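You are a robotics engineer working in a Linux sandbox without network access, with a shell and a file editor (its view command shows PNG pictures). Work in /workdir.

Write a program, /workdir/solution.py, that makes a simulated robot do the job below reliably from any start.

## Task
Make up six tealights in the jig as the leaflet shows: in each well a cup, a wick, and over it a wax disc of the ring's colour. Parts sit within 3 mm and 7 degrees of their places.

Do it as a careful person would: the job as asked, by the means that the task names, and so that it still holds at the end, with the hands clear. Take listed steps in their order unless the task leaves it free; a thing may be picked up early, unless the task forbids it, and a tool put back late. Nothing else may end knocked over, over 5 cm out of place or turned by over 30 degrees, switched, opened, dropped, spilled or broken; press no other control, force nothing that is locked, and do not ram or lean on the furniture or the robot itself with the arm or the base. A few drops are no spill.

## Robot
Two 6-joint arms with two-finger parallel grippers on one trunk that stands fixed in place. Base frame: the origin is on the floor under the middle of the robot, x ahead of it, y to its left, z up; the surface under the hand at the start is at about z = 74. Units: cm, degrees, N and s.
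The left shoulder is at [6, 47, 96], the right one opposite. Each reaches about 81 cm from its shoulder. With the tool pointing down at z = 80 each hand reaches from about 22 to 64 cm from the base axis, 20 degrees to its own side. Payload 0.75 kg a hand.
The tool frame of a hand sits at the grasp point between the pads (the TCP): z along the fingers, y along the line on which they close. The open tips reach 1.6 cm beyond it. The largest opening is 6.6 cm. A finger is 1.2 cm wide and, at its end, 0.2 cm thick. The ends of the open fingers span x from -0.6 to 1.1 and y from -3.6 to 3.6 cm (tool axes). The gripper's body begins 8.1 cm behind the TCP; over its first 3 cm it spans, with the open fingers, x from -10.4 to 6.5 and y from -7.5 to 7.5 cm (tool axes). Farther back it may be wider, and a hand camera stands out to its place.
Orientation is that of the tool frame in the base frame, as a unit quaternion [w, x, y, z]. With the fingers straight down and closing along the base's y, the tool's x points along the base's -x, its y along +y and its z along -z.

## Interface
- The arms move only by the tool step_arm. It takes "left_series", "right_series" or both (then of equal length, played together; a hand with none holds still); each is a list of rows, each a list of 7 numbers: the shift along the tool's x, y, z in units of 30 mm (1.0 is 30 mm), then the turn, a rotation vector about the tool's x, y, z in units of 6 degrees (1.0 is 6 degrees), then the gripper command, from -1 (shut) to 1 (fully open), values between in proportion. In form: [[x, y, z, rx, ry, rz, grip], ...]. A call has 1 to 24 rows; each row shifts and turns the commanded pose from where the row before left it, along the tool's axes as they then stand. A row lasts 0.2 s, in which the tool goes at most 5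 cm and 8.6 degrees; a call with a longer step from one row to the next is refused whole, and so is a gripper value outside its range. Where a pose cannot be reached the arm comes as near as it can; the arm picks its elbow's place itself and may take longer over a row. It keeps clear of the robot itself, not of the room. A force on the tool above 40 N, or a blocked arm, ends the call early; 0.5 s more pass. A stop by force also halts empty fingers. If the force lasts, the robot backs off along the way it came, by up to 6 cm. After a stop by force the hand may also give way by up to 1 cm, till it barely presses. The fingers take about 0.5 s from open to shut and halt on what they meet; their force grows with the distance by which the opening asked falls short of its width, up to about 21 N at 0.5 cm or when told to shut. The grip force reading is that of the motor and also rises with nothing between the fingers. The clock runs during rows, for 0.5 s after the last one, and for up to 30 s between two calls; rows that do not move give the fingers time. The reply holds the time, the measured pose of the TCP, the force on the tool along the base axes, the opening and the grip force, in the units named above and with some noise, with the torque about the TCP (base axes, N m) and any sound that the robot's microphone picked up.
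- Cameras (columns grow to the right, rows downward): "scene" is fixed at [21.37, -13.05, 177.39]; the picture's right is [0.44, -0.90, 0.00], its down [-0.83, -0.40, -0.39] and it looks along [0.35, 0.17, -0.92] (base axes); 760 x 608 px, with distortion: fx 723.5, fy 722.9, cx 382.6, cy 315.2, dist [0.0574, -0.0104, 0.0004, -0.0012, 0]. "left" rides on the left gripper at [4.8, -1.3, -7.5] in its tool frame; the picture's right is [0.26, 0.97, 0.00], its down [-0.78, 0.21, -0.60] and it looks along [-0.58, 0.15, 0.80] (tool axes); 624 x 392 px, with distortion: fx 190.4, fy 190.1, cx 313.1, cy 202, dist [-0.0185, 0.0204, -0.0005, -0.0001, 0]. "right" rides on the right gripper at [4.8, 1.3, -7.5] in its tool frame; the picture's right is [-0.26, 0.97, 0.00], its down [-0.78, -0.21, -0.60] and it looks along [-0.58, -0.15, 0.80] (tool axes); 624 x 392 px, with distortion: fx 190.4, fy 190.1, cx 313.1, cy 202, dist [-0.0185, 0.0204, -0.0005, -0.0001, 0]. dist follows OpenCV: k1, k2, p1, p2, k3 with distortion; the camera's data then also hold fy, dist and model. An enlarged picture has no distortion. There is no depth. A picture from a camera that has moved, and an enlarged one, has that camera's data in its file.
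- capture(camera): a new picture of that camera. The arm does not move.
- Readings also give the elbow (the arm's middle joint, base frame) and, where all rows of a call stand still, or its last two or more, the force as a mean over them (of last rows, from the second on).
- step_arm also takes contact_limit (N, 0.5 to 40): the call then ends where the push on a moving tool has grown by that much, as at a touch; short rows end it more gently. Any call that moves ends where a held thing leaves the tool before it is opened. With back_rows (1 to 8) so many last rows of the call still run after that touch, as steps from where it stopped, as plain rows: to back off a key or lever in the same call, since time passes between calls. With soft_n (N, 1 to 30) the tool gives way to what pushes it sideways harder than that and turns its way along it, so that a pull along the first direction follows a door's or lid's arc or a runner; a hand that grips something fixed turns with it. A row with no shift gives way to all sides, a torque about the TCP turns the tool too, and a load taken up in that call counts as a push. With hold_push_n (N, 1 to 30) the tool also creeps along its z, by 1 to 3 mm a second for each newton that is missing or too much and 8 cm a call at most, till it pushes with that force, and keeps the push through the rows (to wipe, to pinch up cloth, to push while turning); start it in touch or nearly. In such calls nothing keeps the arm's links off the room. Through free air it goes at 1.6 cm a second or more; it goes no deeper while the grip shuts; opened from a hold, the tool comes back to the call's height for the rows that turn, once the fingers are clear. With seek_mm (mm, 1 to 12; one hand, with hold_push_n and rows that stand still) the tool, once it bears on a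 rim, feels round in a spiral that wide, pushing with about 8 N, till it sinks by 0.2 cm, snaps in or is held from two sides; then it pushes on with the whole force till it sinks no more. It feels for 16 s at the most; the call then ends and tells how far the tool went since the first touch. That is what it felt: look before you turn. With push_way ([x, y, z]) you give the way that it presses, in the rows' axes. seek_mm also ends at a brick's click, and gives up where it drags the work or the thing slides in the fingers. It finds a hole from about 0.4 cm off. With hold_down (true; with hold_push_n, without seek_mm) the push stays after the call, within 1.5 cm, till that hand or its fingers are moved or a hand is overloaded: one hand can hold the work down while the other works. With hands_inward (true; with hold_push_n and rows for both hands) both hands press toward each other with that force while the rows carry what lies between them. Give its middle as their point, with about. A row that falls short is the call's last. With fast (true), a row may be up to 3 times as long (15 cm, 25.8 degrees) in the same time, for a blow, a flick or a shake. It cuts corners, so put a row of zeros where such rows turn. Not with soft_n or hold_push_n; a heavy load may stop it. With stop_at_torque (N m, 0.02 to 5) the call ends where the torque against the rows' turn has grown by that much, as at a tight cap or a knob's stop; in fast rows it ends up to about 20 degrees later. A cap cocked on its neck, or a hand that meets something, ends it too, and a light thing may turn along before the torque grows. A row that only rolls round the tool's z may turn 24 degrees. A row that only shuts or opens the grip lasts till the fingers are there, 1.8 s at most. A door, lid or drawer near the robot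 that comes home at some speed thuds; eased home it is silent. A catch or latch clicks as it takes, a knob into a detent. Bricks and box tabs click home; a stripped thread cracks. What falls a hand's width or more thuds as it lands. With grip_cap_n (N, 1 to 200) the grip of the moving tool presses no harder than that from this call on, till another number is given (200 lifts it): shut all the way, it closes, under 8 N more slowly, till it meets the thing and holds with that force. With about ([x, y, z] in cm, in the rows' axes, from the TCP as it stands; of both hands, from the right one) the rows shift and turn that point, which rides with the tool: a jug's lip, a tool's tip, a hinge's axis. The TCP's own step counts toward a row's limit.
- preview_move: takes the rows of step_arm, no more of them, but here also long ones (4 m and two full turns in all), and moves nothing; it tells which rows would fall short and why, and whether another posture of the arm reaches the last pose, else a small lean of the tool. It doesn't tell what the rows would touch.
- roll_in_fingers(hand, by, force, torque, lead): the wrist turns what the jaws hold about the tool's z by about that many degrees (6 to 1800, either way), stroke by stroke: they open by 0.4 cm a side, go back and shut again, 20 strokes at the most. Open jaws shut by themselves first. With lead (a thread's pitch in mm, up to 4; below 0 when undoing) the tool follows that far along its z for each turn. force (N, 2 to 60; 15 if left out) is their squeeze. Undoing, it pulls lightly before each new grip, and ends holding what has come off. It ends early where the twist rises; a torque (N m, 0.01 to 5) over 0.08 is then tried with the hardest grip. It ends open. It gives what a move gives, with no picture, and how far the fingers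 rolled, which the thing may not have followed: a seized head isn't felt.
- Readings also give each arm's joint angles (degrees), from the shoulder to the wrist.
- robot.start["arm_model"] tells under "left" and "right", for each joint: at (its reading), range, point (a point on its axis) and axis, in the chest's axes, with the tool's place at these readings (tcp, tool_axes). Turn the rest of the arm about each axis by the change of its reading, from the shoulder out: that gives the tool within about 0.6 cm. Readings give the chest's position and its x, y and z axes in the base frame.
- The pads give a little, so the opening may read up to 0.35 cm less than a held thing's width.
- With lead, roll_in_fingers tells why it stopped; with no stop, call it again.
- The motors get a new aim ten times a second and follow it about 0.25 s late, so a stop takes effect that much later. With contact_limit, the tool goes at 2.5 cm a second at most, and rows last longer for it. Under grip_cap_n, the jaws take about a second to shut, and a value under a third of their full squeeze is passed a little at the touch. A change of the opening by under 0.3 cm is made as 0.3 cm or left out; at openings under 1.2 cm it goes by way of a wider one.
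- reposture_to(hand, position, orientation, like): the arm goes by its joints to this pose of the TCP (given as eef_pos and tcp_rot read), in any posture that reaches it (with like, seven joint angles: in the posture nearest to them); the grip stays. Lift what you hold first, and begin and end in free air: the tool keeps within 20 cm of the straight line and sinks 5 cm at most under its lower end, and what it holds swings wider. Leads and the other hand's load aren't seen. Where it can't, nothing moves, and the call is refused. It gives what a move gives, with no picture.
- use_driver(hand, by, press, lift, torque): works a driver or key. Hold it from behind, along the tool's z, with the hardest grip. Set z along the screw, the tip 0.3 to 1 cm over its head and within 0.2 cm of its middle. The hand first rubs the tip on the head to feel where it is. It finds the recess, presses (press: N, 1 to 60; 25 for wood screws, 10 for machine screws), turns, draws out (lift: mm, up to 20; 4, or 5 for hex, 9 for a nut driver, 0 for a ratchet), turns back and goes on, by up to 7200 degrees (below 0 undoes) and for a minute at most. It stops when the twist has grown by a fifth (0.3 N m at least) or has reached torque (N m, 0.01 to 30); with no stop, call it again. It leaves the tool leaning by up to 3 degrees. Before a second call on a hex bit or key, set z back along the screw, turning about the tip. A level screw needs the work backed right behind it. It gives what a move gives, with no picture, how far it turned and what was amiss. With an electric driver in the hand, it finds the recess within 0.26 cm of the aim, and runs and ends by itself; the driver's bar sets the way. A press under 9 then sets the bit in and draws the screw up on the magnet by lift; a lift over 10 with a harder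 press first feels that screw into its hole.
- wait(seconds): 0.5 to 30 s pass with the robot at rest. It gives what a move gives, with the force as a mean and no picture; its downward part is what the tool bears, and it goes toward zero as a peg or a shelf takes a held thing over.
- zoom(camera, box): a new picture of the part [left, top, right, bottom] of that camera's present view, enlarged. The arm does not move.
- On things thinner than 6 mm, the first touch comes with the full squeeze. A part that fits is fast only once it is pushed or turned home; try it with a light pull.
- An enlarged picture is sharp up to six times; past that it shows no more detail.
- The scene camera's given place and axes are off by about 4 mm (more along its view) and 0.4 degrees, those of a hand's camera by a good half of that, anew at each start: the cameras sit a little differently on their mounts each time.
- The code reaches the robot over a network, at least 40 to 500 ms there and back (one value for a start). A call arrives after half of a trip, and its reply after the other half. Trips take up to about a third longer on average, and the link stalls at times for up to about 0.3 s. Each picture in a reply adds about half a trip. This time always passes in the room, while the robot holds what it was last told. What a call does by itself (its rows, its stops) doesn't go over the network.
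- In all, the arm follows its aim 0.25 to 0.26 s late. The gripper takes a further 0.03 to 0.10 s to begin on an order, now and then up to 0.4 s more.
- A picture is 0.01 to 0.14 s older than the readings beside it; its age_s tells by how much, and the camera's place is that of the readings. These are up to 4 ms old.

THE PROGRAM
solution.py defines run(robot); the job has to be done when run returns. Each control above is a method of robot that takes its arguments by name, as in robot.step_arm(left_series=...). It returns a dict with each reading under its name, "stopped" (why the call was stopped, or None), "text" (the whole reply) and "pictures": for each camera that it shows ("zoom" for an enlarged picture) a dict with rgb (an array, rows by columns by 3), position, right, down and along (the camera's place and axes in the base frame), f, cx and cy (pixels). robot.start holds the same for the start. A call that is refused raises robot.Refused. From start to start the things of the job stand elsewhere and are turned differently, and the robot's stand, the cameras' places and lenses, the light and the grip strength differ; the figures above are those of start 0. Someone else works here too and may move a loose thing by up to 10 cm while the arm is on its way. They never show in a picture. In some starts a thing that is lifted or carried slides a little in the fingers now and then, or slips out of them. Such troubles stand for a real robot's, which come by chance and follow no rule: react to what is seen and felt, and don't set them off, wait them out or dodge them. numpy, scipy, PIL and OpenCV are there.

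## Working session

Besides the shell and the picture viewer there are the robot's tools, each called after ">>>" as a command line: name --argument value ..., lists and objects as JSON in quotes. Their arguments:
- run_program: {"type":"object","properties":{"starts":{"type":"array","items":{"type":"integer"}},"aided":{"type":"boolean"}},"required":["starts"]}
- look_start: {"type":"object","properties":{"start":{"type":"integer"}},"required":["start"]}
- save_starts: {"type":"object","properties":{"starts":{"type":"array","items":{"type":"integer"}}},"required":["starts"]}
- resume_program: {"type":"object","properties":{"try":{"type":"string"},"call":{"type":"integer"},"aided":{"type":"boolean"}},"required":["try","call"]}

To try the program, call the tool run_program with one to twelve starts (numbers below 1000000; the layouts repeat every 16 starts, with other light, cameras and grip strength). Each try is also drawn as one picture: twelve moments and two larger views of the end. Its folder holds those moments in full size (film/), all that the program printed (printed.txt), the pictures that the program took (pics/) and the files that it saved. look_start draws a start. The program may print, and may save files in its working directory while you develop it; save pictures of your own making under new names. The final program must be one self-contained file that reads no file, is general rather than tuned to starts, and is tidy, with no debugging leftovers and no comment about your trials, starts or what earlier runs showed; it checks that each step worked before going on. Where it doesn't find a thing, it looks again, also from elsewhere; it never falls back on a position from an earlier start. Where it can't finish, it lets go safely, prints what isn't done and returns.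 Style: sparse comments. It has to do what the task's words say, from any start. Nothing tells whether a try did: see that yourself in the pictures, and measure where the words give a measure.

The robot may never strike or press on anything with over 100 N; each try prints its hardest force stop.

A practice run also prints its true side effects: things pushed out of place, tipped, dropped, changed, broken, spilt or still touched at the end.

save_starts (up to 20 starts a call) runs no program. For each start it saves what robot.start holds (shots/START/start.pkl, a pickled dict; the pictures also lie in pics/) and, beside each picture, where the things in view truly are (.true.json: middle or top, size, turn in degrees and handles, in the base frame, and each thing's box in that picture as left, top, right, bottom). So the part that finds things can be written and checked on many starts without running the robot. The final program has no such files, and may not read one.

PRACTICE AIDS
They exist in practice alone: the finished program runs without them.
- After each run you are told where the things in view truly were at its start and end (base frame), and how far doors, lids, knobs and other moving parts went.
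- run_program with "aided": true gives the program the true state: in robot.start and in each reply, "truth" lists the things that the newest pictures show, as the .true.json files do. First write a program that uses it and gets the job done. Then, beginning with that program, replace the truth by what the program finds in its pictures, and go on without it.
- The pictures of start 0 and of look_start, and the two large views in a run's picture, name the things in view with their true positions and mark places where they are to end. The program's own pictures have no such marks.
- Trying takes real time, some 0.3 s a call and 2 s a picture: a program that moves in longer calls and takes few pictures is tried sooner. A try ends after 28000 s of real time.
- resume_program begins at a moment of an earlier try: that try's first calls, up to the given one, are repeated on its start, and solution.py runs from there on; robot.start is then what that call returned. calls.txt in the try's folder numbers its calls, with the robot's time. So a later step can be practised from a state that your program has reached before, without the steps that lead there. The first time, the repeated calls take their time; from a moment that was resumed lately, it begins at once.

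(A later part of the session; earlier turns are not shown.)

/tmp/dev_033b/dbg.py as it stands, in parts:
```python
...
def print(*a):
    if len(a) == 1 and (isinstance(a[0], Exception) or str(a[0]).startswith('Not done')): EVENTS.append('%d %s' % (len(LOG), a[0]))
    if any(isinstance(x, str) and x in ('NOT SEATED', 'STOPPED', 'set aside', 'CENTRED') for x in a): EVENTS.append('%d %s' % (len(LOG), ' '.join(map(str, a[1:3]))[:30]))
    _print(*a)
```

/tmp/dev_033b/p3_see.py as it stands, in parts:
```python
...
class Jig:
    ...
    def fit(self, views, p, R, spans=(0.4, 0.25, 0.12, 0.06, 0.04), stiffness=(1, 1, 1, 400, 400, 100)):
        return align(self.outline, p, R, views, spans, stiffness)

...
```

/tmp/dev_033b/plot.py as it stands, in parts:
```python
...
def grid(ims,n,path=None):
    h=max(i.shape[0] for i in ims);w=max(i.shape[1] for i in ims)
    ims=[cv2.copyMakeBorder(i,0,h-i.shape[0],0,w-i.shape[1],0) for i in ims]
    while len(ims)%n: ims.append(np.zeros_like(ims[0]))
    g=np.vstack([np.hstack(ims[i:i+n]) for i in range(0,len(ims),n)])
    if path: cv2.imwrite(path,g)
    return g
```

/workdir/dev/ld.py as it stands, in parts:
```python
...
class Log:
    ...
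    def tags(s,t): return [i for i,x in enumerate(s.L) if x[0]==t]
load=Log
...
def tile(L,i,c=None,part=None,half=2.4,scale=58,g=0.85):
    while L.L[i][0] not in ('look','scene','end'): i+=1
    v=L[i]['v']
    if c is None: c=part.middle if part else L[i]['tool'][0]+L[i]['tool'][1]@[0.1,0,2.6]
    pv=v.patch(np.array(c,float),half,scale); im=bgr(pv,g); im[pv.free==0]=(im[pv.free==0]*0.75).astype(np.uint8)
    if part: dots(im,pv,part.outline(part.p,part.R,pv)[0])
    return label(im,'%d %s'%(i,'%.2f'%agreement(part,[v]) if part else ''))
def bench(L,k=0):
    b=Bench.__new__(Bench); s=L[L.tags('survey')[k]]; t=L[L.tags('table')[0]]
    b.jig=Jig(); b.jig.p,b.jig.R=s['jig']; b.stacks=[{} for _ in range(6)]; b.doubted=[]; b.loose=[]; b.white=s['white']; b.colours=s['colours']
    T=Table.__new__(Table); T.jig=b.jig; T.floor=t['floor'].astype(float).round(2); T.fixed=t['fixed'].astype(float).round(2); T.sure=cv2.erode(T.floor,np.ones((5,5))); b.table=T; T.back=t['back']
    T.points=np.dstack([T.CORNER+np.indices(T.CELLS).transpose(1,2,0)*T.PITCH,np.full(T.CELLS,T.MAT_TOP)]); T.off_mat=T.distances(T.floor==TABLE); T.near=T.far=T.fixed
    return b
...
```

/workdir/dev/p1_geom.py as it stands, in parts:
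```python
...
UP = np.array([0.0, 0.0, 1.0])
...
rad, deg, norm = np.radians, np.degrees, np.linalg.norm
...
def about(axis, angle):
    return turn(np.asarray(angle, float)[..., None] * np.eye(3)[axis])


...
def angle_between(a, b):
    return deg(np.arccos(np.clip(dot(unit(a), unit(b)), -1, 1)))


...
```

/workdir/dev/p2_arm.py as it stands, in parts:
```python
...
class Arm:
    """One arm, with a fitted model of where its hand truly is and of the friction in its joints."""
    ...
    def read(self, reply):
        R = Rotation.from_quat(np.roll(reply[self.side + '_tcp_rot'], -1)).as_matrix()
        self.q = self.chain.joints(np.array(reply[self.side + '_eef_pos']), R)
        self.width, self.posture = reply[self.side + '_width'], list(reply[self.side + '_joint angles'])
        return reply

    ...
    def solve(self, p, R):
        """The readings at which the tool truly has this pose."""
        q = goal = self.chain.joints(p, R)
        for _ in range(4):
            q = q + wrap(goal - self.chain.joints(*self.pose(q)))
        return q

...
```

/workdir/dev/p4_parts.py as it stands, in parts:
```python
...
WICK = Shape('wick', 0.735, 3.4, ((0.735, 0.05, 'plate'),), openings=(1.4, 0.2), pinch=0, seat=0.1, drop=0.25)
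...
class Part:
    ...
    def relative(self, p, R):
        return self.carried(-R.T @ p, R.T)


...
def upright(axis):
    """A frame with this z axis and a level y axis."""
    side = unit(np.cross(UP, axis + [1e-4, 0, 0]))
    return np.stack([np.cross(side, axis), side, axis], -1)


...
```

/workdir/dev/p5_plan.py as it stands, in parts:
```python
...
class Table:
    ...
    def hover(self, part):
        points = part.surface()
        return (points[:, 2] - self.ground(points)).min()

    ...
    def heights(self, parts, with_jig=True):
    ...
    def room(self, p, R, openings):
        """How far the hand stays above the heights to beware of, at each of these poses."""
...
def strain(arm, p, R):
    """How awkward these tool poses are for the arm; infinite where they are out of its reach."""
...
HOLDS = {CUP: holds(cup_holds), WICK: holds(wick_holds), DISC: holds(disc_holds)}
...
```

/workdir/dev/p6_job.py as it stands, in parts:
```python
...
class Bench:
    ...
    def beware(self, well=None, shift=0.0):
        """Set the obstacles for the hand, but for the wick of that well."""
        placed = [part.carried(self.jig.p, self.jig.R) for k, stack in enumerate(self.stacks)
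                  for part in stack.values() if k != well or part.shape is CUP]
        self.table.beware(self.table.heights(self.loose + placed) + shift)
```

```bash
cd /workdir && cat dev/p1_geom.py dev/dbg.py dev/ld.py dev/e14.py dev/lg.sh dev/ed.py; ls runs | tail -20
```

```text
"""Make up six tealights in the jig: cups, then wicks, then wax discs. Lengths are in cm."""
from dataclasses import dataclass, replace
from itertools import product

import cv2
import numpy as np
from scipy.optimize import least_squares
from scipy.spatial.transform import Rotation

UP = np.array([0.0, 0.0, 1.0])
TABLE = 74.0
TOOL_DOWN = np.diag([-1.0, 1.0, -1.0])
rad, deg, norm = np.radians, np.degrees, np.linalg.norm


# ---------------------------------------------------------------- geometry

def unit(v):
    v = np.asarray(v, float)
    return v / np.maximum(norm(v, axis=-1, keepdims=True), 1e-9)


def dot(a, b):
    return (a * b).sum(-1)


def turn(v):
    v = np.asarray(v, float)
    return Rotation.from_rotvec(v.reshape(-1, 3)).as_matrix().reshape(v.shape + (3,))


def about(axis, angle):
    return turn(np.asarray(angle, float)[..., None] * np.eye(3)[axis])


def rotvec(R):
    return Rotation.from_matrix(R).as_rotvec()


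def angle_between(a, b):
    return deg(np.arccos(np.clip(dot(unit(a), unit(b)), -1, 1)))


def wrap(a):
    return (a + np.pi) % (2 * np.pi) - np.pi


def heading(a):
    a = np.asarray(a, float)
    return np.stack([np.cos(a), np.sin(a), 0 * a], -1)


def swing(a, b):
    """The shortest rotation that takes direction a to direction b."""
    return turn(unit(np.cross(a, b)) * rad(angle_between(a, b))[..., None])


def basis(n):
    u = unit(np.cross(n, [0.6, 0.48, 0.64]))
    return u, np.cross(n, u)


class Chain:
    """Waist, shoulder, elbow, forearm roll, wrist pitch and tool roll of one arm."""
    TRUNK = np.array([13.4, 80.9])  # x and z of its upper front edge
    BALLS = np.array([[x, side * y, z, radius] for side in (-1, 1) for x, y, z, radius in (
        (0, 2, -1.1, 7.5), (-0.4, 2.6, -7.7, 9.7), (-10.9, 2.4, -11.8, 4.8), (0.7, 1, -19.5, 7.2))])

    def __init__(self, model, chest):
        point = np.array(model['point']) + chest
        self.shoulder = point[1]
        self.upper = norm(point[3] - point[1])
        self.fore = norm(point[5] - point[3])
        self.hand = norm(np.array(model['tcp']) + chest - point[5])
        rise = np.arcsin((point[3, 2] - point[1, 2]) / self.upper)
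        self.lowest = rise + rad(model['at'][1] - model['range'][1][1])

    def links(self, q):
        waist = about(2, q[..., 0])
        elbow = self.shoulder + self.upper * (waist @ about(1, -q[..., 1]))[..., 0]
        fore = waist @ about(1, -q[..., 1] - q[..., 2])
        wrist = elbow + self.fore * fore[..., 0]
        rolled = fore @ about(0, q[..., 3])
        R = rolled @ about(1, q[..., 4] + np.pi / 2) @ about(2, q[..., 5])
        axes = [waist[..., 2], -waist[..., 1], -waist[..., 1], fore[..., 0], rolled[..., 1], R[..., 2]]
        return elbow, wrist, wrist + self.hand * R[..., 2], R, axes

    def pose(self, q):
        return self.links(q)[2:4]

    def levers(self, q, behind):
        """How a point so far behind the TCP moves with each joint."""
        elbow, wrist, tcp, R, axes = self.links(q)
        pivots = [self.shoulder, self.shoulder, elbow, wrist, wrist, wrist]
        return np.stack([np.cross(a, tcp - behind * R[..., 2] - o) for a, o in zip(axes, pivots)], -1)

    def joints(self, p, R):
        w = p - self.hand * R[..., 2] - self.shoulder
        a, b = self.upper, self.fore
        span = np.minimum(norm(w, axis=-1), a + b - 1e-6)
        q0 = np.arctan2(w[..., 1], w[..., 0])
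        q1 = np.arcsin(w[..., 2] / norm(w, axis=-1)) + np.arccos(
            np.clip((a * a + span ** 2 - b * b) / (2 * a * span), -1, 1))
        q2 = -np.arccos(np.clip((span ** 2 - a * a - b * b) / (2 * a * b), -1, 1))
        M = np.swapaxes(about(2, q0) @ about(1, -q1 - q2), -1, -2) @ R
        q3 = np.arctan2(M[..., 1, 2], -M[..., 2, 2])
        q4 = np.arccos(np.clip(M[..., 0, 2], -1, 1))
        q5 = np.arctan2(M[..., 0, 1], -M[..., 0, 0])
        return np.stack([q0, q1, q2, q3, q4, q5], -1)

    def clearance(self, q):
        """How far the balls round the hand that the robot keeps off its trunk are from it."""
        p, R = self.pose(q)
        beyond = (p[..., None, :] + self.BALLS[:, :3] @ np.swapaxes(R, -1, -2))[..., ::2] - self.TRUNK
        return (norm(np.maximum(beyond, 0), axis=-1) - self.BALLS[:, 3]).min(-1)

    def margin(self, q):
        """About the degrees left before a joint limit, full stretch, the wrist's singularity or the trunk."""
        d = deg(q)
        return np.min([d[..., 1] - deg(self.lowest), (-d[..., 2] - 22) / 2, (d[..., 2] + 160) / 2,
                       (115 - abs(d[..., 3])) / 2, (d[..., 4] - 14) / 2, 124 - d[..., 4],
                       165 - abs(d[..., 5]), 3 * self.clearance(q) - 3], axis=0)

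    def station(self, bearing, radius, height, roll=0):
        """The joint angles with the tool pointing down at this place about the shoulder."""
        p = self.shoulder * [1, 1, 0] + radius * heading(rad(bearing)) + height * UP
        return self.joints(p, about(2, rad(bearing)) @ TOOL_DOWN @ about(2, rad(roll)))


# ---- development only
import pickle, time, json
np.set_printoptions(precision=2, suppress=True, linewidth=200)
LOG = []; SENDS = []
def pack(v):
    if isinstance(v, View): return ('view', cv2.imencode('.jpg', np.clip(v.image + .5, 0, 255).astype(np.uint8), [1, 97, cv2.IMWRITE_JPEG_SAMPLING_FACTOR, cv2.IMWRITE_JPEG_SAMPLING_FACTOR_444])[1], v.position, v.axes, v.f, v.centre, np.packbits(v.free))
    if isinstance(v, Part): return ('part', v.shape.name, v.p, v.R, v.score, v.colour, v.in_cup)
    if isinstance(v, list): return [pack(x) for x in v]
    return v
def keep(tag, **kw):
    LOG.append((tag, {k: pack(v) for k, v in kw.items()}))
def dump():
    keep('sends', s=tuple(SENDS))
    pickle.dump(LOG, open('log.pkl', 'wb'))
def say(*a):
    print('%4d %5.0f' % (len(LOG), NOW[0]), *[('%.2f' % x if isinstance(x, (float, np.floating)) else x) for x in a])
NOW = [0, None]; LAST = [None, None]
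def wrapm(cls, name, after):
    f = getattr(cls, name)
    def g(self, *a, **k):
        r = f(self, *a, **k); after(self, r, *a, **k); return r
    setattr(cls, name, g)
def _read(s, r, *a): NOW[0] = r.get('t', NOW[0]); NOW[1] = r
wrapm(Arm, 'read', _read)
wrapm(Arm, 'look', lambda s, v, *a: keep('look', v=v, side=s.side, tool=s.pose(), width=s.width, t=NOW[0]))
wrapm(Scene, 'look', lambda s, v, *a: keep('scene', v=v))
Part.__repr__ = lambda s: '<%s%s %s t%.0f@%.0f s%.2f>' % (s.colour[:1], s.shape.name, s.p, s.tilt, deg(np.arctan2(s.axis[1], s.axis[0])), s.score)
def truth(robot):
    return robot.capture(camera='scene').get('truth')
def trace():
    def ident(s, r, part, views, *a): say('  ident', r, 'hover %.2f' % s.table.hover(r)); keep('ident', part=r, prior=part, n=len(views))
    wrapm(Bench, 'identify', ident)
    fi = Job.inspect
    fl = locate
    def loc(held, views):
        LAST[1] = fl(held, views); return LAST[1]
    fr = refine
    def ref(*a, **k):
        LAST[0] = fr(*a, **k); return LAST[0]
    globals()['locate'], globals()['refine'] = loc, ref
    def insp(s, arm, *a):
        held = s.held; LAST[1] = None
        try: fi(s, arm, *a)
        finally:
            if LAST[1]: told(arm, held, LAST[1])
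    def told(arm, held, r):
        say('  held', r.p, 'beta %.0f' % angle_between(r.axis, -UP), 'd', r.p - held.p, '%.1f deg' % angle_between(r.axis, held.axis), 's%.2f' % r.score, 'w', arm.width)
        keep('held', part=r.carried(*arm.pose()), prior=held.carried(*arm.pose()))
    Job.inspect = insp
    def cg(s, r, arm, part, *a):
        h = part.relative(*r); say('  grasp', arm.side, 'tilt %.0f beta %.0f' % (angle_between(r[1][:, 2], -UP), angle_between(h.axis, -UP)), h.p, 'q', deg(arm.solve(*r)).round(), 'room', s.table.room(r[0][None], r[1][None], part.shape.openings))
    wrapm(Job, 'choose_grasp', cg)
    def st(s, r, p, *a, point=np.zeros(3), **k):
        t, R = s.pose(); say('    settle', (10 * (t + R @ point - p)).round(1), a, NOW[1][s.side + '_ft_force'])
    wrapm(Arm, 'settle', st)
    fc = Bench.claim
    def sd(s, part, views):
        well = s.well_under(part); LAST[0] = None; seat = well is not None and s.seat(part.shape, well); r = fc(s, part, views); fit = LAST[0]
        if fit:
            say('SEATED' if r else 'NOT SEATED', well, fit, 'off', fit.middle - seat.middle); keep('claim', part=fit, ok=r)
        return r
    Bench.claim = sd
    def sv(s, r):
        say('survey', s.jig.p, deg(s.jig.yaw), [int(sum(p.shape is h and p.score > .5 for p in s.loose)) for h in SHAPES], [len(s.lacking(h)) for h in SHAPES])
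        keep('survey', loose=s.loose, jig=(s.jig.p, s.jig.R), colours=s.colours, white=s.white)
        if not any(t == 'table' for t, _ in LOG): keep('table', floor=s.table.floor.astype('f4'), fixed=s.table.fixed.astype('f4'), back=s.table.back)
    wrapm(Bench, 'survey', sv)
    fs = Arm.send
    def send(s, commands, **k):
        try: fs(s, commands, **k)
        except Stopped as e: say('STOPPED', e); raise
        finally: SENDS.append((len(LOG), s.side, len(commands), s.aim, s.command, s.q, s.lag(s.q), NOW[1][s.side + '_ft_force']))
    Arm.send = send
    wrapm(Job, 'centre_disc', lambda *a: say('CENTRED', 'disc'))
    def sa(s, r, arm): say('set aside')
    wrapm(Job, 'set_aside', sa)
    def stroked(s, r, arm, point, way, length, hooked):
        say('stroke', point, way[:2], length, hooked, 'from', s.jig.p, deg(s.jig.yaw))
    wrapm(Job, 'stroke', stroked)
    f = Bench.fit_jig
    def fj(s, view, p, R, extra=(), **k):
        r = f(s, view, p, R, extra, **k)
        if len(extra): say('  jig d', r[0] - p, '%.2f deg q%.2f' % (deg(rotvec(r[1] @ R.T)[2]), r[2]))
        return r
    Bench.fit_jig = fj
    def cal(s, r):
        q, position, axes = (np.array(c) for c in zip(*s.sightings)); p, R = s.camera(q); spin = rotvec(R @ np.swapaxes(axes, 1, 2))
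        shift = p - position + np.cross(spin, 12 * axes[..., 2])
        say('cal', s.side, len(q), deg(q[-1]).round(), 'rms mm %.2f deg %.2f' % (10 * shift.std(), deg(spin.std())))
    wrapm(Arm, 'calibrate', cal)

def summary(job):
    print(' ' * 2000)
    print('t %.0f' % NOW[0], 'placed', len(job.placed), 'events:', '; '.join(EVENTS).replace('NOT SEATED', 'NS').replace('set aside', 'SA')[:600])
EVENTS = []
_print = print
def print(*a):
    if len(a) == 1 and (isinstance(a[0], Exception) or str(a[0]).startswith('Not done')): EVENTS.append('%d %s' % (len(LOG), a[0]))
    if any(isinstance(x, str) and x in ('NOT SEATED', 'STOPPED', 'set aside', 'CENTRED') for x in a): EVENTS.append('%d %s' % (len(LOG), ' '.join(map(str, a[1:3]))[:30]))
    _print(*a)
import pickle,sys,glob,time,numpy as np,cv2
sys.path.insert(0,'/workdir/dev')
from plot import *
import os
for f in sorted(glob.glob('/workdir/dev/p[0-9]_*.py')): exec(compile(open(f).read(),f,'exec'))
np.set_printoptions(precision=2,suppress=True,linewidth=220)
Part.__repr__ = lambda s: '<%s%s %s t%.0f@%.0f s%.2f>' % (s.colour[:1], s.shape.name, s.p, s.tilt, deg(np.arctan2(s.axis[1], s.axis[0])), s.score)
def unpack(v):
    if isinstance(v,list): return [unpack(x) for x in v]
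    if isinstance(v,tuple) and len(v) and isinstance(v[0],str):
        if v[0]=='part': return Part({'cup':CUP,'wick':WICK,'disc':DISC}[v[1]],*v[2:])
        if v[0]=='view':
            im=v[1] if v[1].ndim==3 else cv2.imdecode(v[1],1); sh=im.shape[:2]
            return View(im.astype(np.float32),*v[2:6],np.unpackbits(v[6])[:sh[0]*sh[1]].reshape(sh) if len(v)>6 else np.pad(np.ones(np.subtract(sh,6),np.uint8),3))
    return v
class Log:
    def __init__(s,run): s.L=pickle.load(open(glob.glob(f'/workdir/runs/{run}*/log.pkl')[0],'rb'))
    def __len__(s): return len(s.L)
    def __getitem__(s,i):
        d={k:unpack(v) for k,v in s.L[i][1].items()}
        if 'tool' in d: d['v'].tool=d['tool']
        return d
    def tags(s,t): return [i for i,x in enumerate(s.L) if x[0]==t]
load=Log
def bgr(v,g=0.7): return np.ascontiguousarray((255*(np.clip(v.image,0,255)/255)**g).astype(np.uint8)[...,::-1])
def dots(im,v,P,c=(0,0,255),r=1):
    for u in v.project(np.reshape(P,(-1,3))): cv2.circle(im,(int(round(u[0]*8)),int(round(u[1]*8))),r*8,c,-1,cv2.LINE_AA,3)
    return im
def label(im,t): cv2.putText(im,str(t),(3,14),0,.45,(0,255,255)); return im
def show(L,items,path,n=4,half=2.8,scale=62,raw=False):
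    """items: (look index, part index or Part or None)"""
    ims=[]
    for i,j in items:
        v=L[i]['v']; part=L[j]['part'] if isinstance(j,int) else j
        if isinstance(part,Part): pv=v.patch(part.middle,half,scale)
        else: pv=v.patch(part,half,scale)
        im=bgr(pv); im[pv.free==0]=(im[pv.free==0]*0.75).astype(np.uint8)
        if isinstance(part,Part) and not raw: dots(im,pv,part.shape.outline(part.p,part.R,pv)[0])
        ims.append(label(im,'%d %s'%(i,'%.2f'%agreement(part,[v]) if isinstance(part,Part) else '')))
    grid(ims,n,path)
def rh_map(items,rs,hs):
    """edge strength along circles (r,h) about the part's axis; items: (view, p, R)"""
    out=np.zeros((len(hs),len(rs))); ang=np.linspace(0,2*np.pi,90,endpoint=False)
    for v,p,R in items:
        o=heading(ang)@R.T; t=heading(ang+np.pi/2)@R.T
        for a,h in enumerate(hs):
            P=p+h*R[:,2]+rs[:,None,None]*o
            n=unit(np.cross(P-v.position,t))
            c=norm(v.colour(P+0.015*n)-v.colour(P-0.015*n),axis=-1); c=c/(c+20)
            out[a]+=(c*v.shows(P)).mean(1)
    return out/len(items)
def rh_show(M,rs,hs,k=4):
    im=cv2.resize((255*(M-M.min())/np.ptp(M)).astype(np.uint8),None,fx=k,fy=k,interpolation=cv2.INTER_CUBIC); im=cv2.cvtColor(im,8)[::-1].copy()
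    from scipy.ndimage import maximum_filter
    pk=np.argwhere((M==maximum_filter(M,9))&(M>M.min()+0.45*np.ptp(M)))
    for a,b in pk: cv2.putText(im,'%.2f,%.2f'%(rs[b],hs[a]),(max(0,b*k-70),max(10,im.shape[0]-a*k-6)),0,.4,(0,255,255))
    print([(round(rs[b],3),round(hs[a],2),round(M[a,b],2)) for a,b in pk])
    return im
def tile(L,i,c=None,part=None,half=2.4,scale=58,g=0.85):
    while L.L[i][0] not in ('look','scene','end'): i+=1
    v=L[i]['v']
    if c is None: c=part.middle if part else L[i]['tool'][0]+L[i]['tool'][1]@[0.1,0,2.6]
    pv=v.patch(np.array(c,float),half,scale); im=bgr(pv,g); im[pv.free==0]=(im[pv.free==0]*0.75).astype(np.uint8)
    if part: dots(im,pv,part.outline(part.p,part.R,pv)[0])
    return label(im,'%d %s'%(i,'%.2f'%agreement(part,[v]) if part else ''))
def bench(L,k=0):
    b=Bench.__new__(Bench); s=L[L.tags('survey')[k]]; t=L[L.tags('table')[0]]
    b.jig=Jig(); b.jig.p,b.jig.R=s['jig']; b.stacks=[{} for _ in range(6)]; b.doubted=[]; b.loose=[]; b.white=s['white']; b.colours=s['colours']
    T=Table.__new__(Table); T.jig=b.jig; T.floor=t['floor'].astype(float).round(2); T.fixed=t['fixed'].astype(float).round(2); T.sure=cv2.erode(T.floor,np.ones((5,5))); b.table=T; T.back=t['back']
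    T.points=np.dstack([T.CORNER+np.indices(T.CELLS).transpose(1,2,0)*T.PITCH,np.full(T.CELLS,T.MAT_TOP)]); T.off_mat=T.distances(T.floor==TABLE); T.near=T.far=T.fixed
    return b
def truth(start,name):
    import json
    return [t for t in json.load(open(f'/workdir/shots/{start%16}/pics/000_scene.true.json'))['things'] if name in t['name']]
def run(robot):
  try:
    job=Job(robot); trace()
    job.do()
    keep('end',v=job.scene.look(job.jig.bounds(1)))
    summary(job)
  finally: dump()
#!/bin/sh
# lg.sh run from to
awk -v a=$2 -v b=$3 '{ if ($1 ~ /^[0-9]+$/) n=$1; if (n>=a && n<=b) print }' /workdir/runs/$1/printed.txt | grep -v "^  *$\|^t [0-9]" | sed 's/   */ /g' | cut -c1-150
import glob
def _f(f): return glob.glob('/workdir/dev/'+f+'*')[0] if not f.endswith('.py') else '/workdir/dev/'+f
def sub(f, a, b):
    f=_f(f); s=open(f).read(); assert s.count(a)==1,(f,a,s.count(a)); open(f,'w').write(s.replace(a,b))
def cut(f, a, b, new):
    f=_f(f); s=open(f).read(); i=s.index(a); j=s.index(b,i) if b else len(s); open(f,'w').write(s[:i]+new+s[j:])
024_start4
025_start4
026_start4
027_start4
028_start4
029_start4
030_start3
031_start3
032_start4
033_start0
033_start11
033_start3
033_start4
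033_start6
033_start9
034_start0
035_start19
035_start20
035_start25
035_start27
```

View /workdir/start0/pics/000_scene.png

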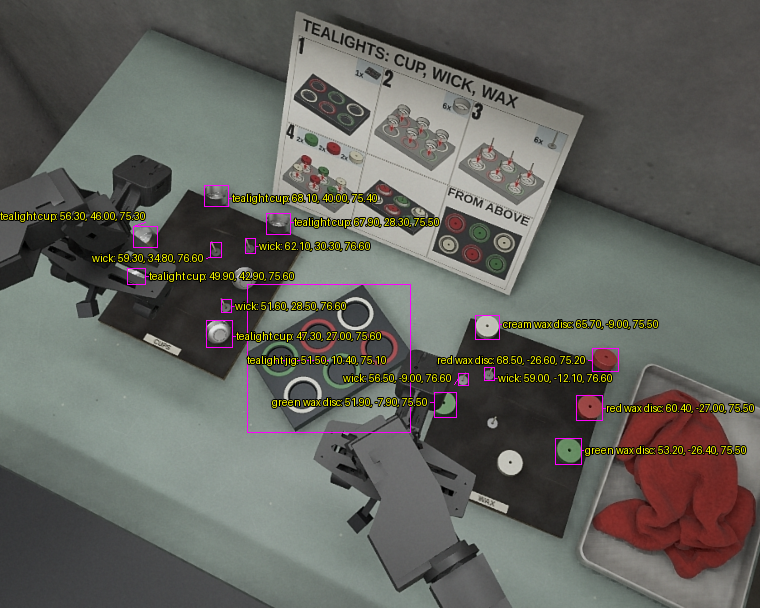

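```bash
cd /workdir && for r in 035_start19 035_start20; do echo == $r; sh dev/lg.sh $r 130 330 | grep -v "settle\|jig d" | head -75; done
```

```text
== 035_start19
 130 550 grasp left tilt 19 beta 30 [0.88 1.8 2.33] q [-37. 11. -24. 12. 60. 11.] room [0.63]
 132 566 held [0.91 1.82 2.28] beta 30 d [ 0.1 0.02 -0.06] 0.4 deg s0.53 w 0.21
 135 571 held [0.92 1.83 2.22] beta 30 d [ 0. 0.01 -0.06] 0.5 deg s0.65 w 0.21
 139 584 SEATED 4 <cup [40.72 -2.32 75.64] t1@158 s0.72> off [-0.07 0.09 0.06]
 142 592 ident <wick [60.06 34.49 74.79] t0@-122 s0.76> hover -0.11
 143 592 grasp left tilt 0 beta 0 [0.1 0. 3.6] q [-14. 27. -49. 1. 66. 2.] room [1.88]
 145 609 held [ 0.03 -0. 3.61] beta 0 d [ 0.01 -0. 0.01] 0.1 deg s0.61 w 0.13
 148 617 held [ 0.03 -0. 3.61] beta 0 d [0. 0. 0.] 0.1 deg s0.53 w 0.13
 152 629 SEATED 1 <wick [26.88 2.47 75.7 ] t0@13 s0.48> off [ 0.01 -0.03 0.04]
 155 642 ident <wick [ 59.61 -28.44 74.94] t0@162 s0.79> hover 0.04
 156 642 grasp right tilt 0 beta 0 [ 0.1 -0. 3.6] q [ 18. 23. -42. 3. 71. 4.] room [1.88]
 158 662 held [0.04 0.02 3.5 ] beta 0 d [-0. 0.02 0.01] 0.1 deg s0.71 w 0.16
 161 668 held [0.05 0.02 3.51] beta 1 d [0.01 0. 0.01] 0.1 deg s0.41 w 0.16
 165 681 SEATED 0 <wick [27.66 -3.97 75.7 ] t0@35 s0.58> off [0. 0.04 0.07]
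 168 691 ident <wick [ 65.96 -38.92 74.94] t0@-168 s0.77> hover 0.04
 169 691 grasp right tilt 8 beta 7 [0.4 0. 3.43] q [ 6. 20. -36. 4. 66. 1.] room [1.65]
 171 706 held [0.34 0.02 3.39] beta 7 d [-0.02 0.02 -0. ] 0.0 deg s0.55 w 0.13
 174 714 held [0.35 0.03 3.42] beta 7 d [0.01 0.01 0.02] 0.0 deg s0.55 w 0.13
 178 725 SEATED 2 <wick [34.23 -3.17 75.7 ] t0@19 s0.50> off [0.08 0.08 0.03]
 181 740 ident <wick [65.68 35.75 74.58] t101@88 s0.70> hover -0.14
 182 740 grasp left tilt 15 beta 90 [-1.05 0. 1.44] q [ -7. 21. -45. -12. 54. 89.] room [-0.06]
 184 751 ident <wick [65.7 35.73 74.61] t101@88 s0.63> hover -0.11
 185 751 grasp left tilt 15 beta 90 [-1.05 0. 1.44] q [ -7. 21. -45. -11. 54. 88.] room [-0.06]
 187 766 held [-0.99 -0.01 1.4 ] beta 91 d [ 0.04 -0.01 0.01] 0.8 deg s0.64 w 0.08
 190 790 ident <wick [32.66 15.12 74.73] t101@-80 s0.69> hover 0.01
 191 790 set aside
 193 804 ident <wick [32.67 15.06 74.77] t101@-80 s0.65> hover 0.05
 194 804 grasp left tilt 26 beta 75 [1.44 0. 1.91] q [-57. 29. -64. 11. 78. 17.] room [-0.02]
 196 811 ident <wick [32.63 15.04 74.83] t101@-79 s0.69> hover 0.11
 197 811 grasp left tilt 26 beta 75 [1.44 0. 1.91] q [-57. 29. -64. 10. 78. 17.] room [-0.02]
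 199 826 held [ 1.47 -0. 1.87] beta 75 d [ 0.01 -0. 0.01] 0.2 deg s0.23 w 0.16
the wick is not in the fingers as it was
 202 847 ident <wick [32.51 15.76 73.98] t0@106 s0.74> hover -0.02
 203 847 set aside
 205 857 survey [33.79 0.03 76.2 ] 7.13 [0, 3, 6] [0, 3, 6]
 208 863 ident <wick [32.53 15.74 73.99] t1@129 s0.53> hover -0.01
 209 863 grasp left tilt 1 beta 0 [0.1 0. 3.6] q [-51. 49. -95. 1. 42. -1.] room [1.88]
 211 878 held [0.1 0. 3.62] beta 1 d [-0.01 0. -0. ] 0.1 deg s0.53 w 0.08
 214 883 held [ 0.1 -0. 3.62] beta 1 d [-0. -0. 0.] 0.0 deg s0.47 w 0.08
 218 896 SEATED 3 <wick [33.34 3.36 75.7 ] t0@11 s0.48> off [ 0.02 -0. 0.06]
 221 910 ident <wick [ 68.23 -28.21 74.9 ] t0@-104 s0.71> hover 0.00
 222 910 grasp right tilt 23 beta 22 [0.98 0. 3.27] q [ 16. 21. -41. 3. 47. 3.] room [1.52]
 224 925 held [1.1 0.02 3.23] beta 21 d [0.04 0.02 0.01] 2.1 deg s0.62 w 0.16
 227 932 held [1.1 0.02 3.23] beta 20 d [ 0. 0. -0.] 0.6 deg s0.51 w 0.16
 231 942 NOT SEATED 4 <wick [40.71 -2.3 75.68] t0@-21 s0.40> off [0.04 0.02 0.01]
no wick there
 252 951 survey [33.79 0.03 76.2 ] 7.13 [0, 1, 6] [0, 2, 6]
 255 984 ident <wick [66.8 12.78 74.55] t101@-89 s0.65> hover -0.17
 256 984 grasp left tilt 39 beta 105 [1.7 0. 1.08] q [-36. 11. -32. 29. 34. 42.] room [-0.39]
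 258 993 ident <wick [66.75 12.78 74.62] t101@-90 s0.65> hover -0.10
 259 993 grasp left tilt 39 beta 105 [1.7 0. 1.08] q [-36. 11. -33. 29. 34. 43.] room [-0.39]
 261 1014 held [ 2.84 -0. 2.25] beta 87 d [ 1.04 -0. 0.92] 18.1 deg s0.24 w 0.00
the wick is not in the fingers as it was
no wick there
 284 1049 survey [33.79 0.03 76.2 ] 7.13 [0, 1, 6] [0, 2, 6]
 287 1086 ident <wick [69.44 11.68 74.61] t101@-134 s0.60> hover -0.11
no room to grip the wick
 308 1098 survey [33.79 0.03 76.2 ] 7.13 [0, 1, 6] [0, 2, 6]
 311 1139 ident <wick [69.45 11.66 74.6 ] t101@-134 s0.59> hover -0.12
no room to grip the wick
== 035_start20
 133 688 SEATED 4 <cup [40.98 -2.91 75.61] t2@118 s0.72> off [-0.06 0.06 0. ]
 136 705 ident <wick [ 48.45 -29.47 74.88] t0@142 s0.76> hover -0.02
 137 705 grasp right tilt 0 beta 0 [ 0.1 -0. 3.6] q [ 21. 43. -80. 3. 53. 2.] room [1.88]
 139 723 held [0.09 0.02 3.56] beta 0 d [0.04 0.02 0.02] 0.3 deg s0.57 w 0.15
 142 731 held [0.09 0.03 3.57] beta 0 d [0. 0.01 0. ] 0.0 deg s0.44 w 0.15
 146 761 SEATED 0 <wick [28.04 -4.8 75.66] t0@-32 s0.58> off [ 0.08 0.08 -0. ]
 149 776 ident <wick [58.89 34.24 74.83] t0@139 s0.79> hover -0.07
 150 776 grasp left tilt 0 beta 0 [ 0.1 -0. 3.6] q [-13. 27. -50. -1. 67. 7.] room [1.88]
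 152 798 held [0.14 0.06 3.62] beta 0 d [ 0.03 0.06 -0.02] 0.2 deg s0.79 w 0.12
 155 808 held [0.15 0.07 3.62] beta 1 d [ 0.01 0. -0. ] 0.3 deg s0.56 w 0.12
 159 824 SEATED 1 <wick [26.93 1.69 75.69] t0@101 s0.43> off [-0.04 0.02 0.01]
 162 841 ident <wick [ 62.21 -25.43 74.88] t0@-121 s0.81> hover -0.02
 163 841 grasp right tilt 8 beta 7 [0.4 0. 3.43] q [ 20. 19. -33. 2. 69. 6.] room [1.65]
 165 865 held [0.2 0.02 3.44] beta 7 d [-0.02 0.02 -0.01] 0.1 deg s0.76 w 0.12
 168 874 held [0.21 0.03 3.44] beta 6 d [0.01 0.01 0. ] 0.3 deg s0.51 w 0.12
 172 890 SEATED 2 <wick [34.38 -3.9 75.69] t0@57 s0.54> off [-0.02 -0.04 0.04]
 175 907 ident <wick [68.2 38.06 73.86] t0@101 s0.61> hover -0.14
 176 907 grasp left tilt 15 beta 15 [ 0.7 -0. 3.37] q [ -8. 18. -35. -1. 58. -4.] room [1.56]
 178 927 held [0.77 0.05 3.44] beta 13 d [0.14 0.05 0.02] 1.7 deg s0.71 w 0.12
 181 937 held [0.77 0.05 3.45] beta 13 d [ 0. -0. 0.] 0.2 deg s0.51 w 0.12
 185 961 SEATED 3 <wick [33.5 2.66 75.66] t0@119 s0.57> off [-0.02 0.01 0.02]
 188 979 ident <wick [ 67.6 -17.38 74.7 ] t101@3 s0.57> hover -0.02
no room to grip the wick
 209 992 survey [33.99 -0.66 76.2 ] 8.36 [0, 2, 6] [0, 2, 6]
 212 1036 ident <wick [62.38 16.77 74.01] t0@100 s0.65> hover 0.01
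 213 1036 grasp left tilt 23 beta 22 [ 0.98 -0. 3.27] q [-27. 21. -43. -6. 46. 9.] room [0.76]
 215 1054 held [0.94 0.06 3.34] beta 18 d [-0.05 0.06 0.09] 4.2 deg s0.62 w 0.12
 218 1062 held [0.95 0.06 3.33] beta 19 d [ 0. -0. -0.] 0.4 deg s0.52 w 0.12
 222 1076 SEATED 5 <wick [40.03 3.64 75.69] t0@-38 s0.55> off [-0.06 0.05 0.04]
 225 1094 ident <wick [ 67.56 -17.41 74.77] t101@3 s0.55> hover 0.05
no room to grip the wick
 246 1108 survey [33.99 -0.66 76.2 ] 8.37 [0, 0, 6] [0, 1, 6]
 249 1158 ident <wick [ 67.59 -17.38 74.75] t101@3 s0.57> hover 0.03
no room to grip the wick
 270 1171 survey [33.99 -0.66 76.2 ] 8.36 [0, 0, 6] [0, 1, 6]
no wick in sight
```

```bash
cd /workdir && cat > /tmp/t30.py <<'E'
exec(open('dev/ld.py').read())
class Rb:
    def __init__(s,n): s.start=pickle.load(open(f'/workdir/shots/{n%16}/start.pkl','rb'))
def arms(n): r=Rb(n); return [Arm(r,s) for s in('left','right')]
for run,n,idx in (('035_start20',20,187),('035_start19',19,286),('035_start19',19,257),('035_start27',27,None)):
    L=load(run); b=bench(L,1); A=arms(n)
    ids=[i for i in L.tags('ident') if L[i]['part'].tilt>60]
    if idx: ids=[i for i in ids if abs(i-idx)<2]
    for i in ids[:6]:
        part=L[i]['part']; print(run,i,part,'back',b.table.back)
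        b.table.beware(b.table.heights([])+np.clip(b.table.hover(part),-.3,.3))
        for arm in A:
            p,R,_=HOLDS[WICK]
            spins = upright(part.axis) @ about(2, rad(np.arange(0, 360, 10)))
            p, R = part.p + p @ np.swapaxes(spins, 1, 2), spins[:, None] @ R
            c=strain(arm,p.reshape(-1,3),R.reshape(-1,3,3)).reshape(p.shape[:2]); fit=np.isfinite(c)
            print(' ',arm.side,'dist %.0f'%norm((part.p-arm.chain.shoulder)[:2]),'reachable',fit.sum())
            if fit.any():
                rm=b.table.room(p[fit],R[fit],WICK.openings); k=np.argsort(-rm)[:3]
                for j in k:
                    h=part.relative(p[fit][j],R[fit][j]); print('     room %.2f'%rm[j],'closed %.2f'%b.table.room(p[fit][j:j+1],R[fit][j:j+1],[0.2])[0],'tilt %.0f'%angle_between(R[fit][j][:,2],-UP),'beta %.0f'%angle_between(h.axis,-UP),'y-slope %.0f'%deg(np.arcsin(R[fit][j][2,1])),h.p,deg(arm.solve(p[fit][j],R[fit][j])).round())
E
python3 /tmp/t30.py; python3 - <<'E'
exec(open('/workdir/dev/ld.py').read())
p,R,c=HOLDS[WICK]
import collections
print(collections.Counter(np.round(deg(np.arctan2(-R[:,0,2],-R[:,2,2])),1)))
E
```

```text
035_start20 188 <wick [ 67.6  -17.38  74.7 ] t101@3 s0.57> back 71.30000000000001
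  left dist 89 reachable 0
  right dist 68 reachable 14
     room -0.29 closed -0.19 tilt 35 beta 135 y-slope -10 [-1.93  0.   -0.19] [  27.   10.  -29.  -11.   38. -144.]
     room -0.32 closed -0.12 tilt 32 beta 128 y-slope -20 [-1.73  0.    0.34] [  23.    9.  -25.    8.   43. -155.]
     room -0.44 closed -0.24 tilt 38 beta 135 y-slope -20 [-1.93  0.   -0.19] [  25.   13.  -36.    2.   29. -150.]
035_start19 287 <wick [69.44 11.68 74.61] t101@-134 s0.60> back 72.5
  left dist 73 reachable 172
     room -0.46 closed -0.08 tilt 41 beta 90 y-slope -39 [-1.05 -0.    1.44] [-30.  10. -30.  -2.  28. -70.]
     room -0.50 closed -0.12 tilt 44 beta 82 y-slope -39 [-1.04 -0.    1.62] [-32.  10. -33.  19.  25. -91.]
     room -0.51 closed -0.13 tilt 41 beta 90 y-slope 39 [1.45 0.   1.44] [-30.  10. -31.  -2.  28. 109.]
  right dist 86 reachable 0
035_start19 258 <wick [66.75 12.78 74.62] t101@-90 s0.65> back 72.5
  left dist 70 reachable 104
     room -0.34 closed 0.04 tilt 39 beta 105 y-slope -39 [-1.36 -0.    1.16] [ -35.   11.  -33.   28.   35. -134.]
     room -0.39 closed -0.01 tilt 39 beta 105 y-slope -39 [-1.65 -0.    1.08] [ -35.   11.  -32.   27.   36. -134.]
     room -0.39 closed -0.01 tilt 39 beta 105 y-slope 39 [1.7  0.   1.08] [-35.  11. -31.  27.  36.  46.]
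  right dist 85 reachable 0
035_start27 147 <wick [ 45.88 -11.32  74.71] t101@92 s0.66> back 71.5
  left dist 71 reachable 602
     room -0.05 closed -0.05 tilt 41 beta 60 y-slope 0 [-0.86  0.    2.14] [-48.   9. -29. -38.  44.  63.]
     room -0.13 closed -0.13 tilt 41 beta 60 y-slope 0 [-1.21  0.    2.34] [-47.  10. -31. -39.  43.  64.]
     room -0.18 closed -0.07 tilt 35 beta 67 y-slope 10 [-0.94  0.    1.98] [-52.  12. -32. -19.  38.  49.]
  right dist 54 reachable 886
     room 0.21 closed 0.21 tilt 4 beta 105 y-slope 0 [-1.36  0.    1.16] [ 42.  28. -56.   4.  59. 128.]
     room 0.17 closed 0.17 tilt 3 beta 97 y-slope 0 [-1.39  0.    1.3 ] [ 44.  24. -48.  -3.  68. 133.]
     room 0.15 closed 0.15 tilt 4 beta 105 y-slope 0 [-1.65  0.    1.08] [ 42.  27. -55.   4.  59. 129.]
035_start27 150 <wick [ 45.91 -11.21  74.58] t101@92 s0.67> back 71.5
  left dist 71 reachable 590
     room -0.05 closed -0.05 tilt 41 beta 60 y-slope 0 [-0.86  0.    2.14] [-47.   9. -29. -38.  44.  63.]
     room -0.13 closed -0.13 tilt 41 beta 60 y-slope 0 [-1.21  0.    2.34] [-47.  10. -31. -39.  43.  64.]
     room -0.18 closed -0.08 tilt 35 beta 67 y-slope 10 [-0.94  0.    1.98] [-52.  12. -33. -19.  38.  49.]
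  right dist 54 reachable 874
     room 0.21 closed 0.21 tilt 4 beta 105 y-slope 0 [-1.36  0.    1.16] [ 42.  27. -56.   4.  59. 128.]
     room 0.17 closed 0.17 tilt 3 beta 97 y-slope 0 [-1.39  0.    1.3 ] [ 44.  23. -48.  -3.  68. 133.]
     room 0.15 closed 0.15 tilt 4 beta 105 y-slope 0 [-1.65  0.    1.08] [ 42.  27. -55.   4.  59. 129.]
035_start27 206 <wick [68.62 31.81 74.66] t101@-2 s0.57> back 71.5
  left dist 64 reachable 45
     room -0.02 closed -0.02 tilt 27 beta 127 y-slope 0 [-1.73 -0.    0.34] [-15.  17. -39.   9.  42. 161.]
     room -0.18 closed -0.07 tilt 28 beta 127 y-slope -10 [-1.73 -0.    0.34] [-18.  14. -34.  20.  48. 157.]
     room -0.18 closed -0.08 tilt 21 beta 120 y-slope -10 [1.91 0.   0.54] [-12.  11. -26.  -6.  55. -11.]
  right dist 101 reachable 0
035_start27 212 <wick [33.31 20.42 74.75] t101@37 s0.56> back 71.5
  left dist 38 reachable 2314
     room 0.21 closed 0.21 tilt 4 beta 105 y-slope 0 [-1.36  0.    1.16] [ -44.   50. -102.    6.   38.   93.]
     room 0.17 closed 0.17 tilt 3 beta 97 y-slope 0 [-1.39  0.    1.3 ] [ -40.   50. -101.   -5.   40.  106.]
     room 0.15 closed 0.15 tilt 4 beta 105 y-slope 0 [-1.65  0.    1.08] [ -44.   50. -102.    6.   38.   93.]
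  right dist 73 reachable 0
035_start27 215 <wick [33.38 20.45 74.71] t101@38 s0.66> back 71.5
  left dist 38 reachable 2304
     room 0.21 closed 0.21 tilt 4 beta 105 y-slope 0 [-1.36  0.    1.16] [ -44.   50. -102.    6.   38.   93.]
     room 0.17 closed 0.17 tilt 3 beta 97 y-slope 0 [-1.39  0.    1.3 ] [ -40.   50. -101.   -5.   40.  106.]
     room 0.15 closed 0.15 tilt 4 beta 105 y-slope 0 [-1.65  0.    1.08] [ -44.   50. -102.    6.   38.   93.]
  right dist 73 reachable 0
035_start27 218 <wick [33.39 20.46 74.69] t101@38 s0.67> back 71.5
  left dist 38 reachable 2299
     room 0.21 closed 0.21 tilt 4 beta 105 y-slope 0 [-1.36  0.    1.16] [ -44.   50. -102.    6.   38.   93.]
     room 0.17 closed 0.17 tilt 3 beta 97 y-slope 0 [-1.39  0.    1.3 ] [ -40.   50. -101.   -5.   40.  106.]
     room 0.15 closed 0.15 tilt 4 beta 105 y-slope 0 [-1.65  0.    1.08] [ -44.   50. -102.    6.   38.   93.]
  right dist 73 reachable 0
Counter({np.float64(52.5): 16, np.float64(45.0): 16, np.float64(37.5): 16, np.float64(30.0): 16, np.float64(22.5): 16, np.float64(15.0): 16, np.float64(7.5): 16, np.float64(-0.0): 16, np.float64(-7.5): 16, np.float64(-15.0): 16, np.float64(-22.5): 16, np.float64(-30.0): 16, np.float64(-37.5): 16, np.float64(82.5): 15, np.float64(75.0): 15, np.float64(67.5): 15, np.float64(60.0): 15, np.float64(-45.0): 14, np.float64(-52.5): 14, np.float64(-60.0): 14, np.float64(90.0): 13, np.float64(-75.0): 13, np.float64(97.5): 12, np.float64(-67.5): 12, np.float64(-82.5): 12, np.float64(-90.0): 12, np.float64(105.0): 10, np.float64(112.5): 8, np.float64(-97.5): 8, np.float64(-105.0): 8, np.float64(120.0): 5, np.float64(-112.5): 5, np.float64(-120.0): 4, np.float64(127.5): 2, np.float64(135.0): 1, np.float64(-127.5): 1})
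```

```bash
cd /workdir && rm -rf /tmp/dev_035 && cp -r dev /tmp/dev_035 && grep -n "openings" dev/p*.py dev/dbg.py | cut -c1-170; cat > /tmp/t31.py <<'E'
exec(open('dev/ld.py').read())
L=load('035_start20'); 
ims=[tile(L,i,part=None,c=L[188]['part'].middle,half=2.4,scale=100) for i in (186,187)]
L=load('035_start19'); 
ims+=[tile(L,i,part=None,c=L[194]['part'].middle if 'part' in L[194] else L[193]['part'].middle,half=2.4,scale=100) for i in (191,192)]
grid(ims,2,'/tmp/a.png')
E
python3 /tmp/t31.py
```

```text
dev/p4_parts.py:12:    openings: tuple  # of the fingers: ready and holding
dev/p4_parts.py:57:            openings=(1.4, 0.1), pinch=1.8, seat=0, drop=0.35)
dev/p4_parts.py:58:WICK = Shape('wick', 0.735, 3.4, ((0.735, 0.05, 'plate'),), openings=(1.4, 0.2), pinch=0, seat=0.1, drop=0.25)
dev/p4_parts.py:60:             openings=(4.6, 3.3), pinch=0, seat=0.2, drop=1.1)
dev/p5_plan.py:129:    def room(self, p, R, openings):
dev/p5_plan.py:131:        fingers = np.vstack([(FINGER_POINTS + [0, w / 2, 0]) * [1, side, 1] for w in openings for side in (-1, 1)])
dev/p5_plan.py:209:    room = table.room(p[fit], R[fit], part.shape.openings)
dev/p7_do.py:104:        arm.opening, way = shape.openings[0], unit(UP - R[2, 1] * R[:, 1])
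dev/p7_do.py:118:        if held.score < 0.27 or abs(arm.width - held.shape.openings[1]) > 0.6:
dev/p7_do.py:128:        lift = np.maximum(-self.table.room(p, R, held.shape.openings), 0)
dev/p7_do.py:135:        arm.fingers(part.shape.openings[0])
dev/p7_do.py:166:            arm.fingers(DISC.openings[0])
dev/p7_do.py:272:            if self.held and arm.width > self.held.shape.openings[1] - 1:
dev/dbg.py:53:        h = part.relative(*r); say('  grasp', arm.side, 'tilt %.0f beta %.0f' % (angle_between(r[1][:, 2], -UP), angle_between(h.axis, -UP)), h.p, 'q', deg(
```

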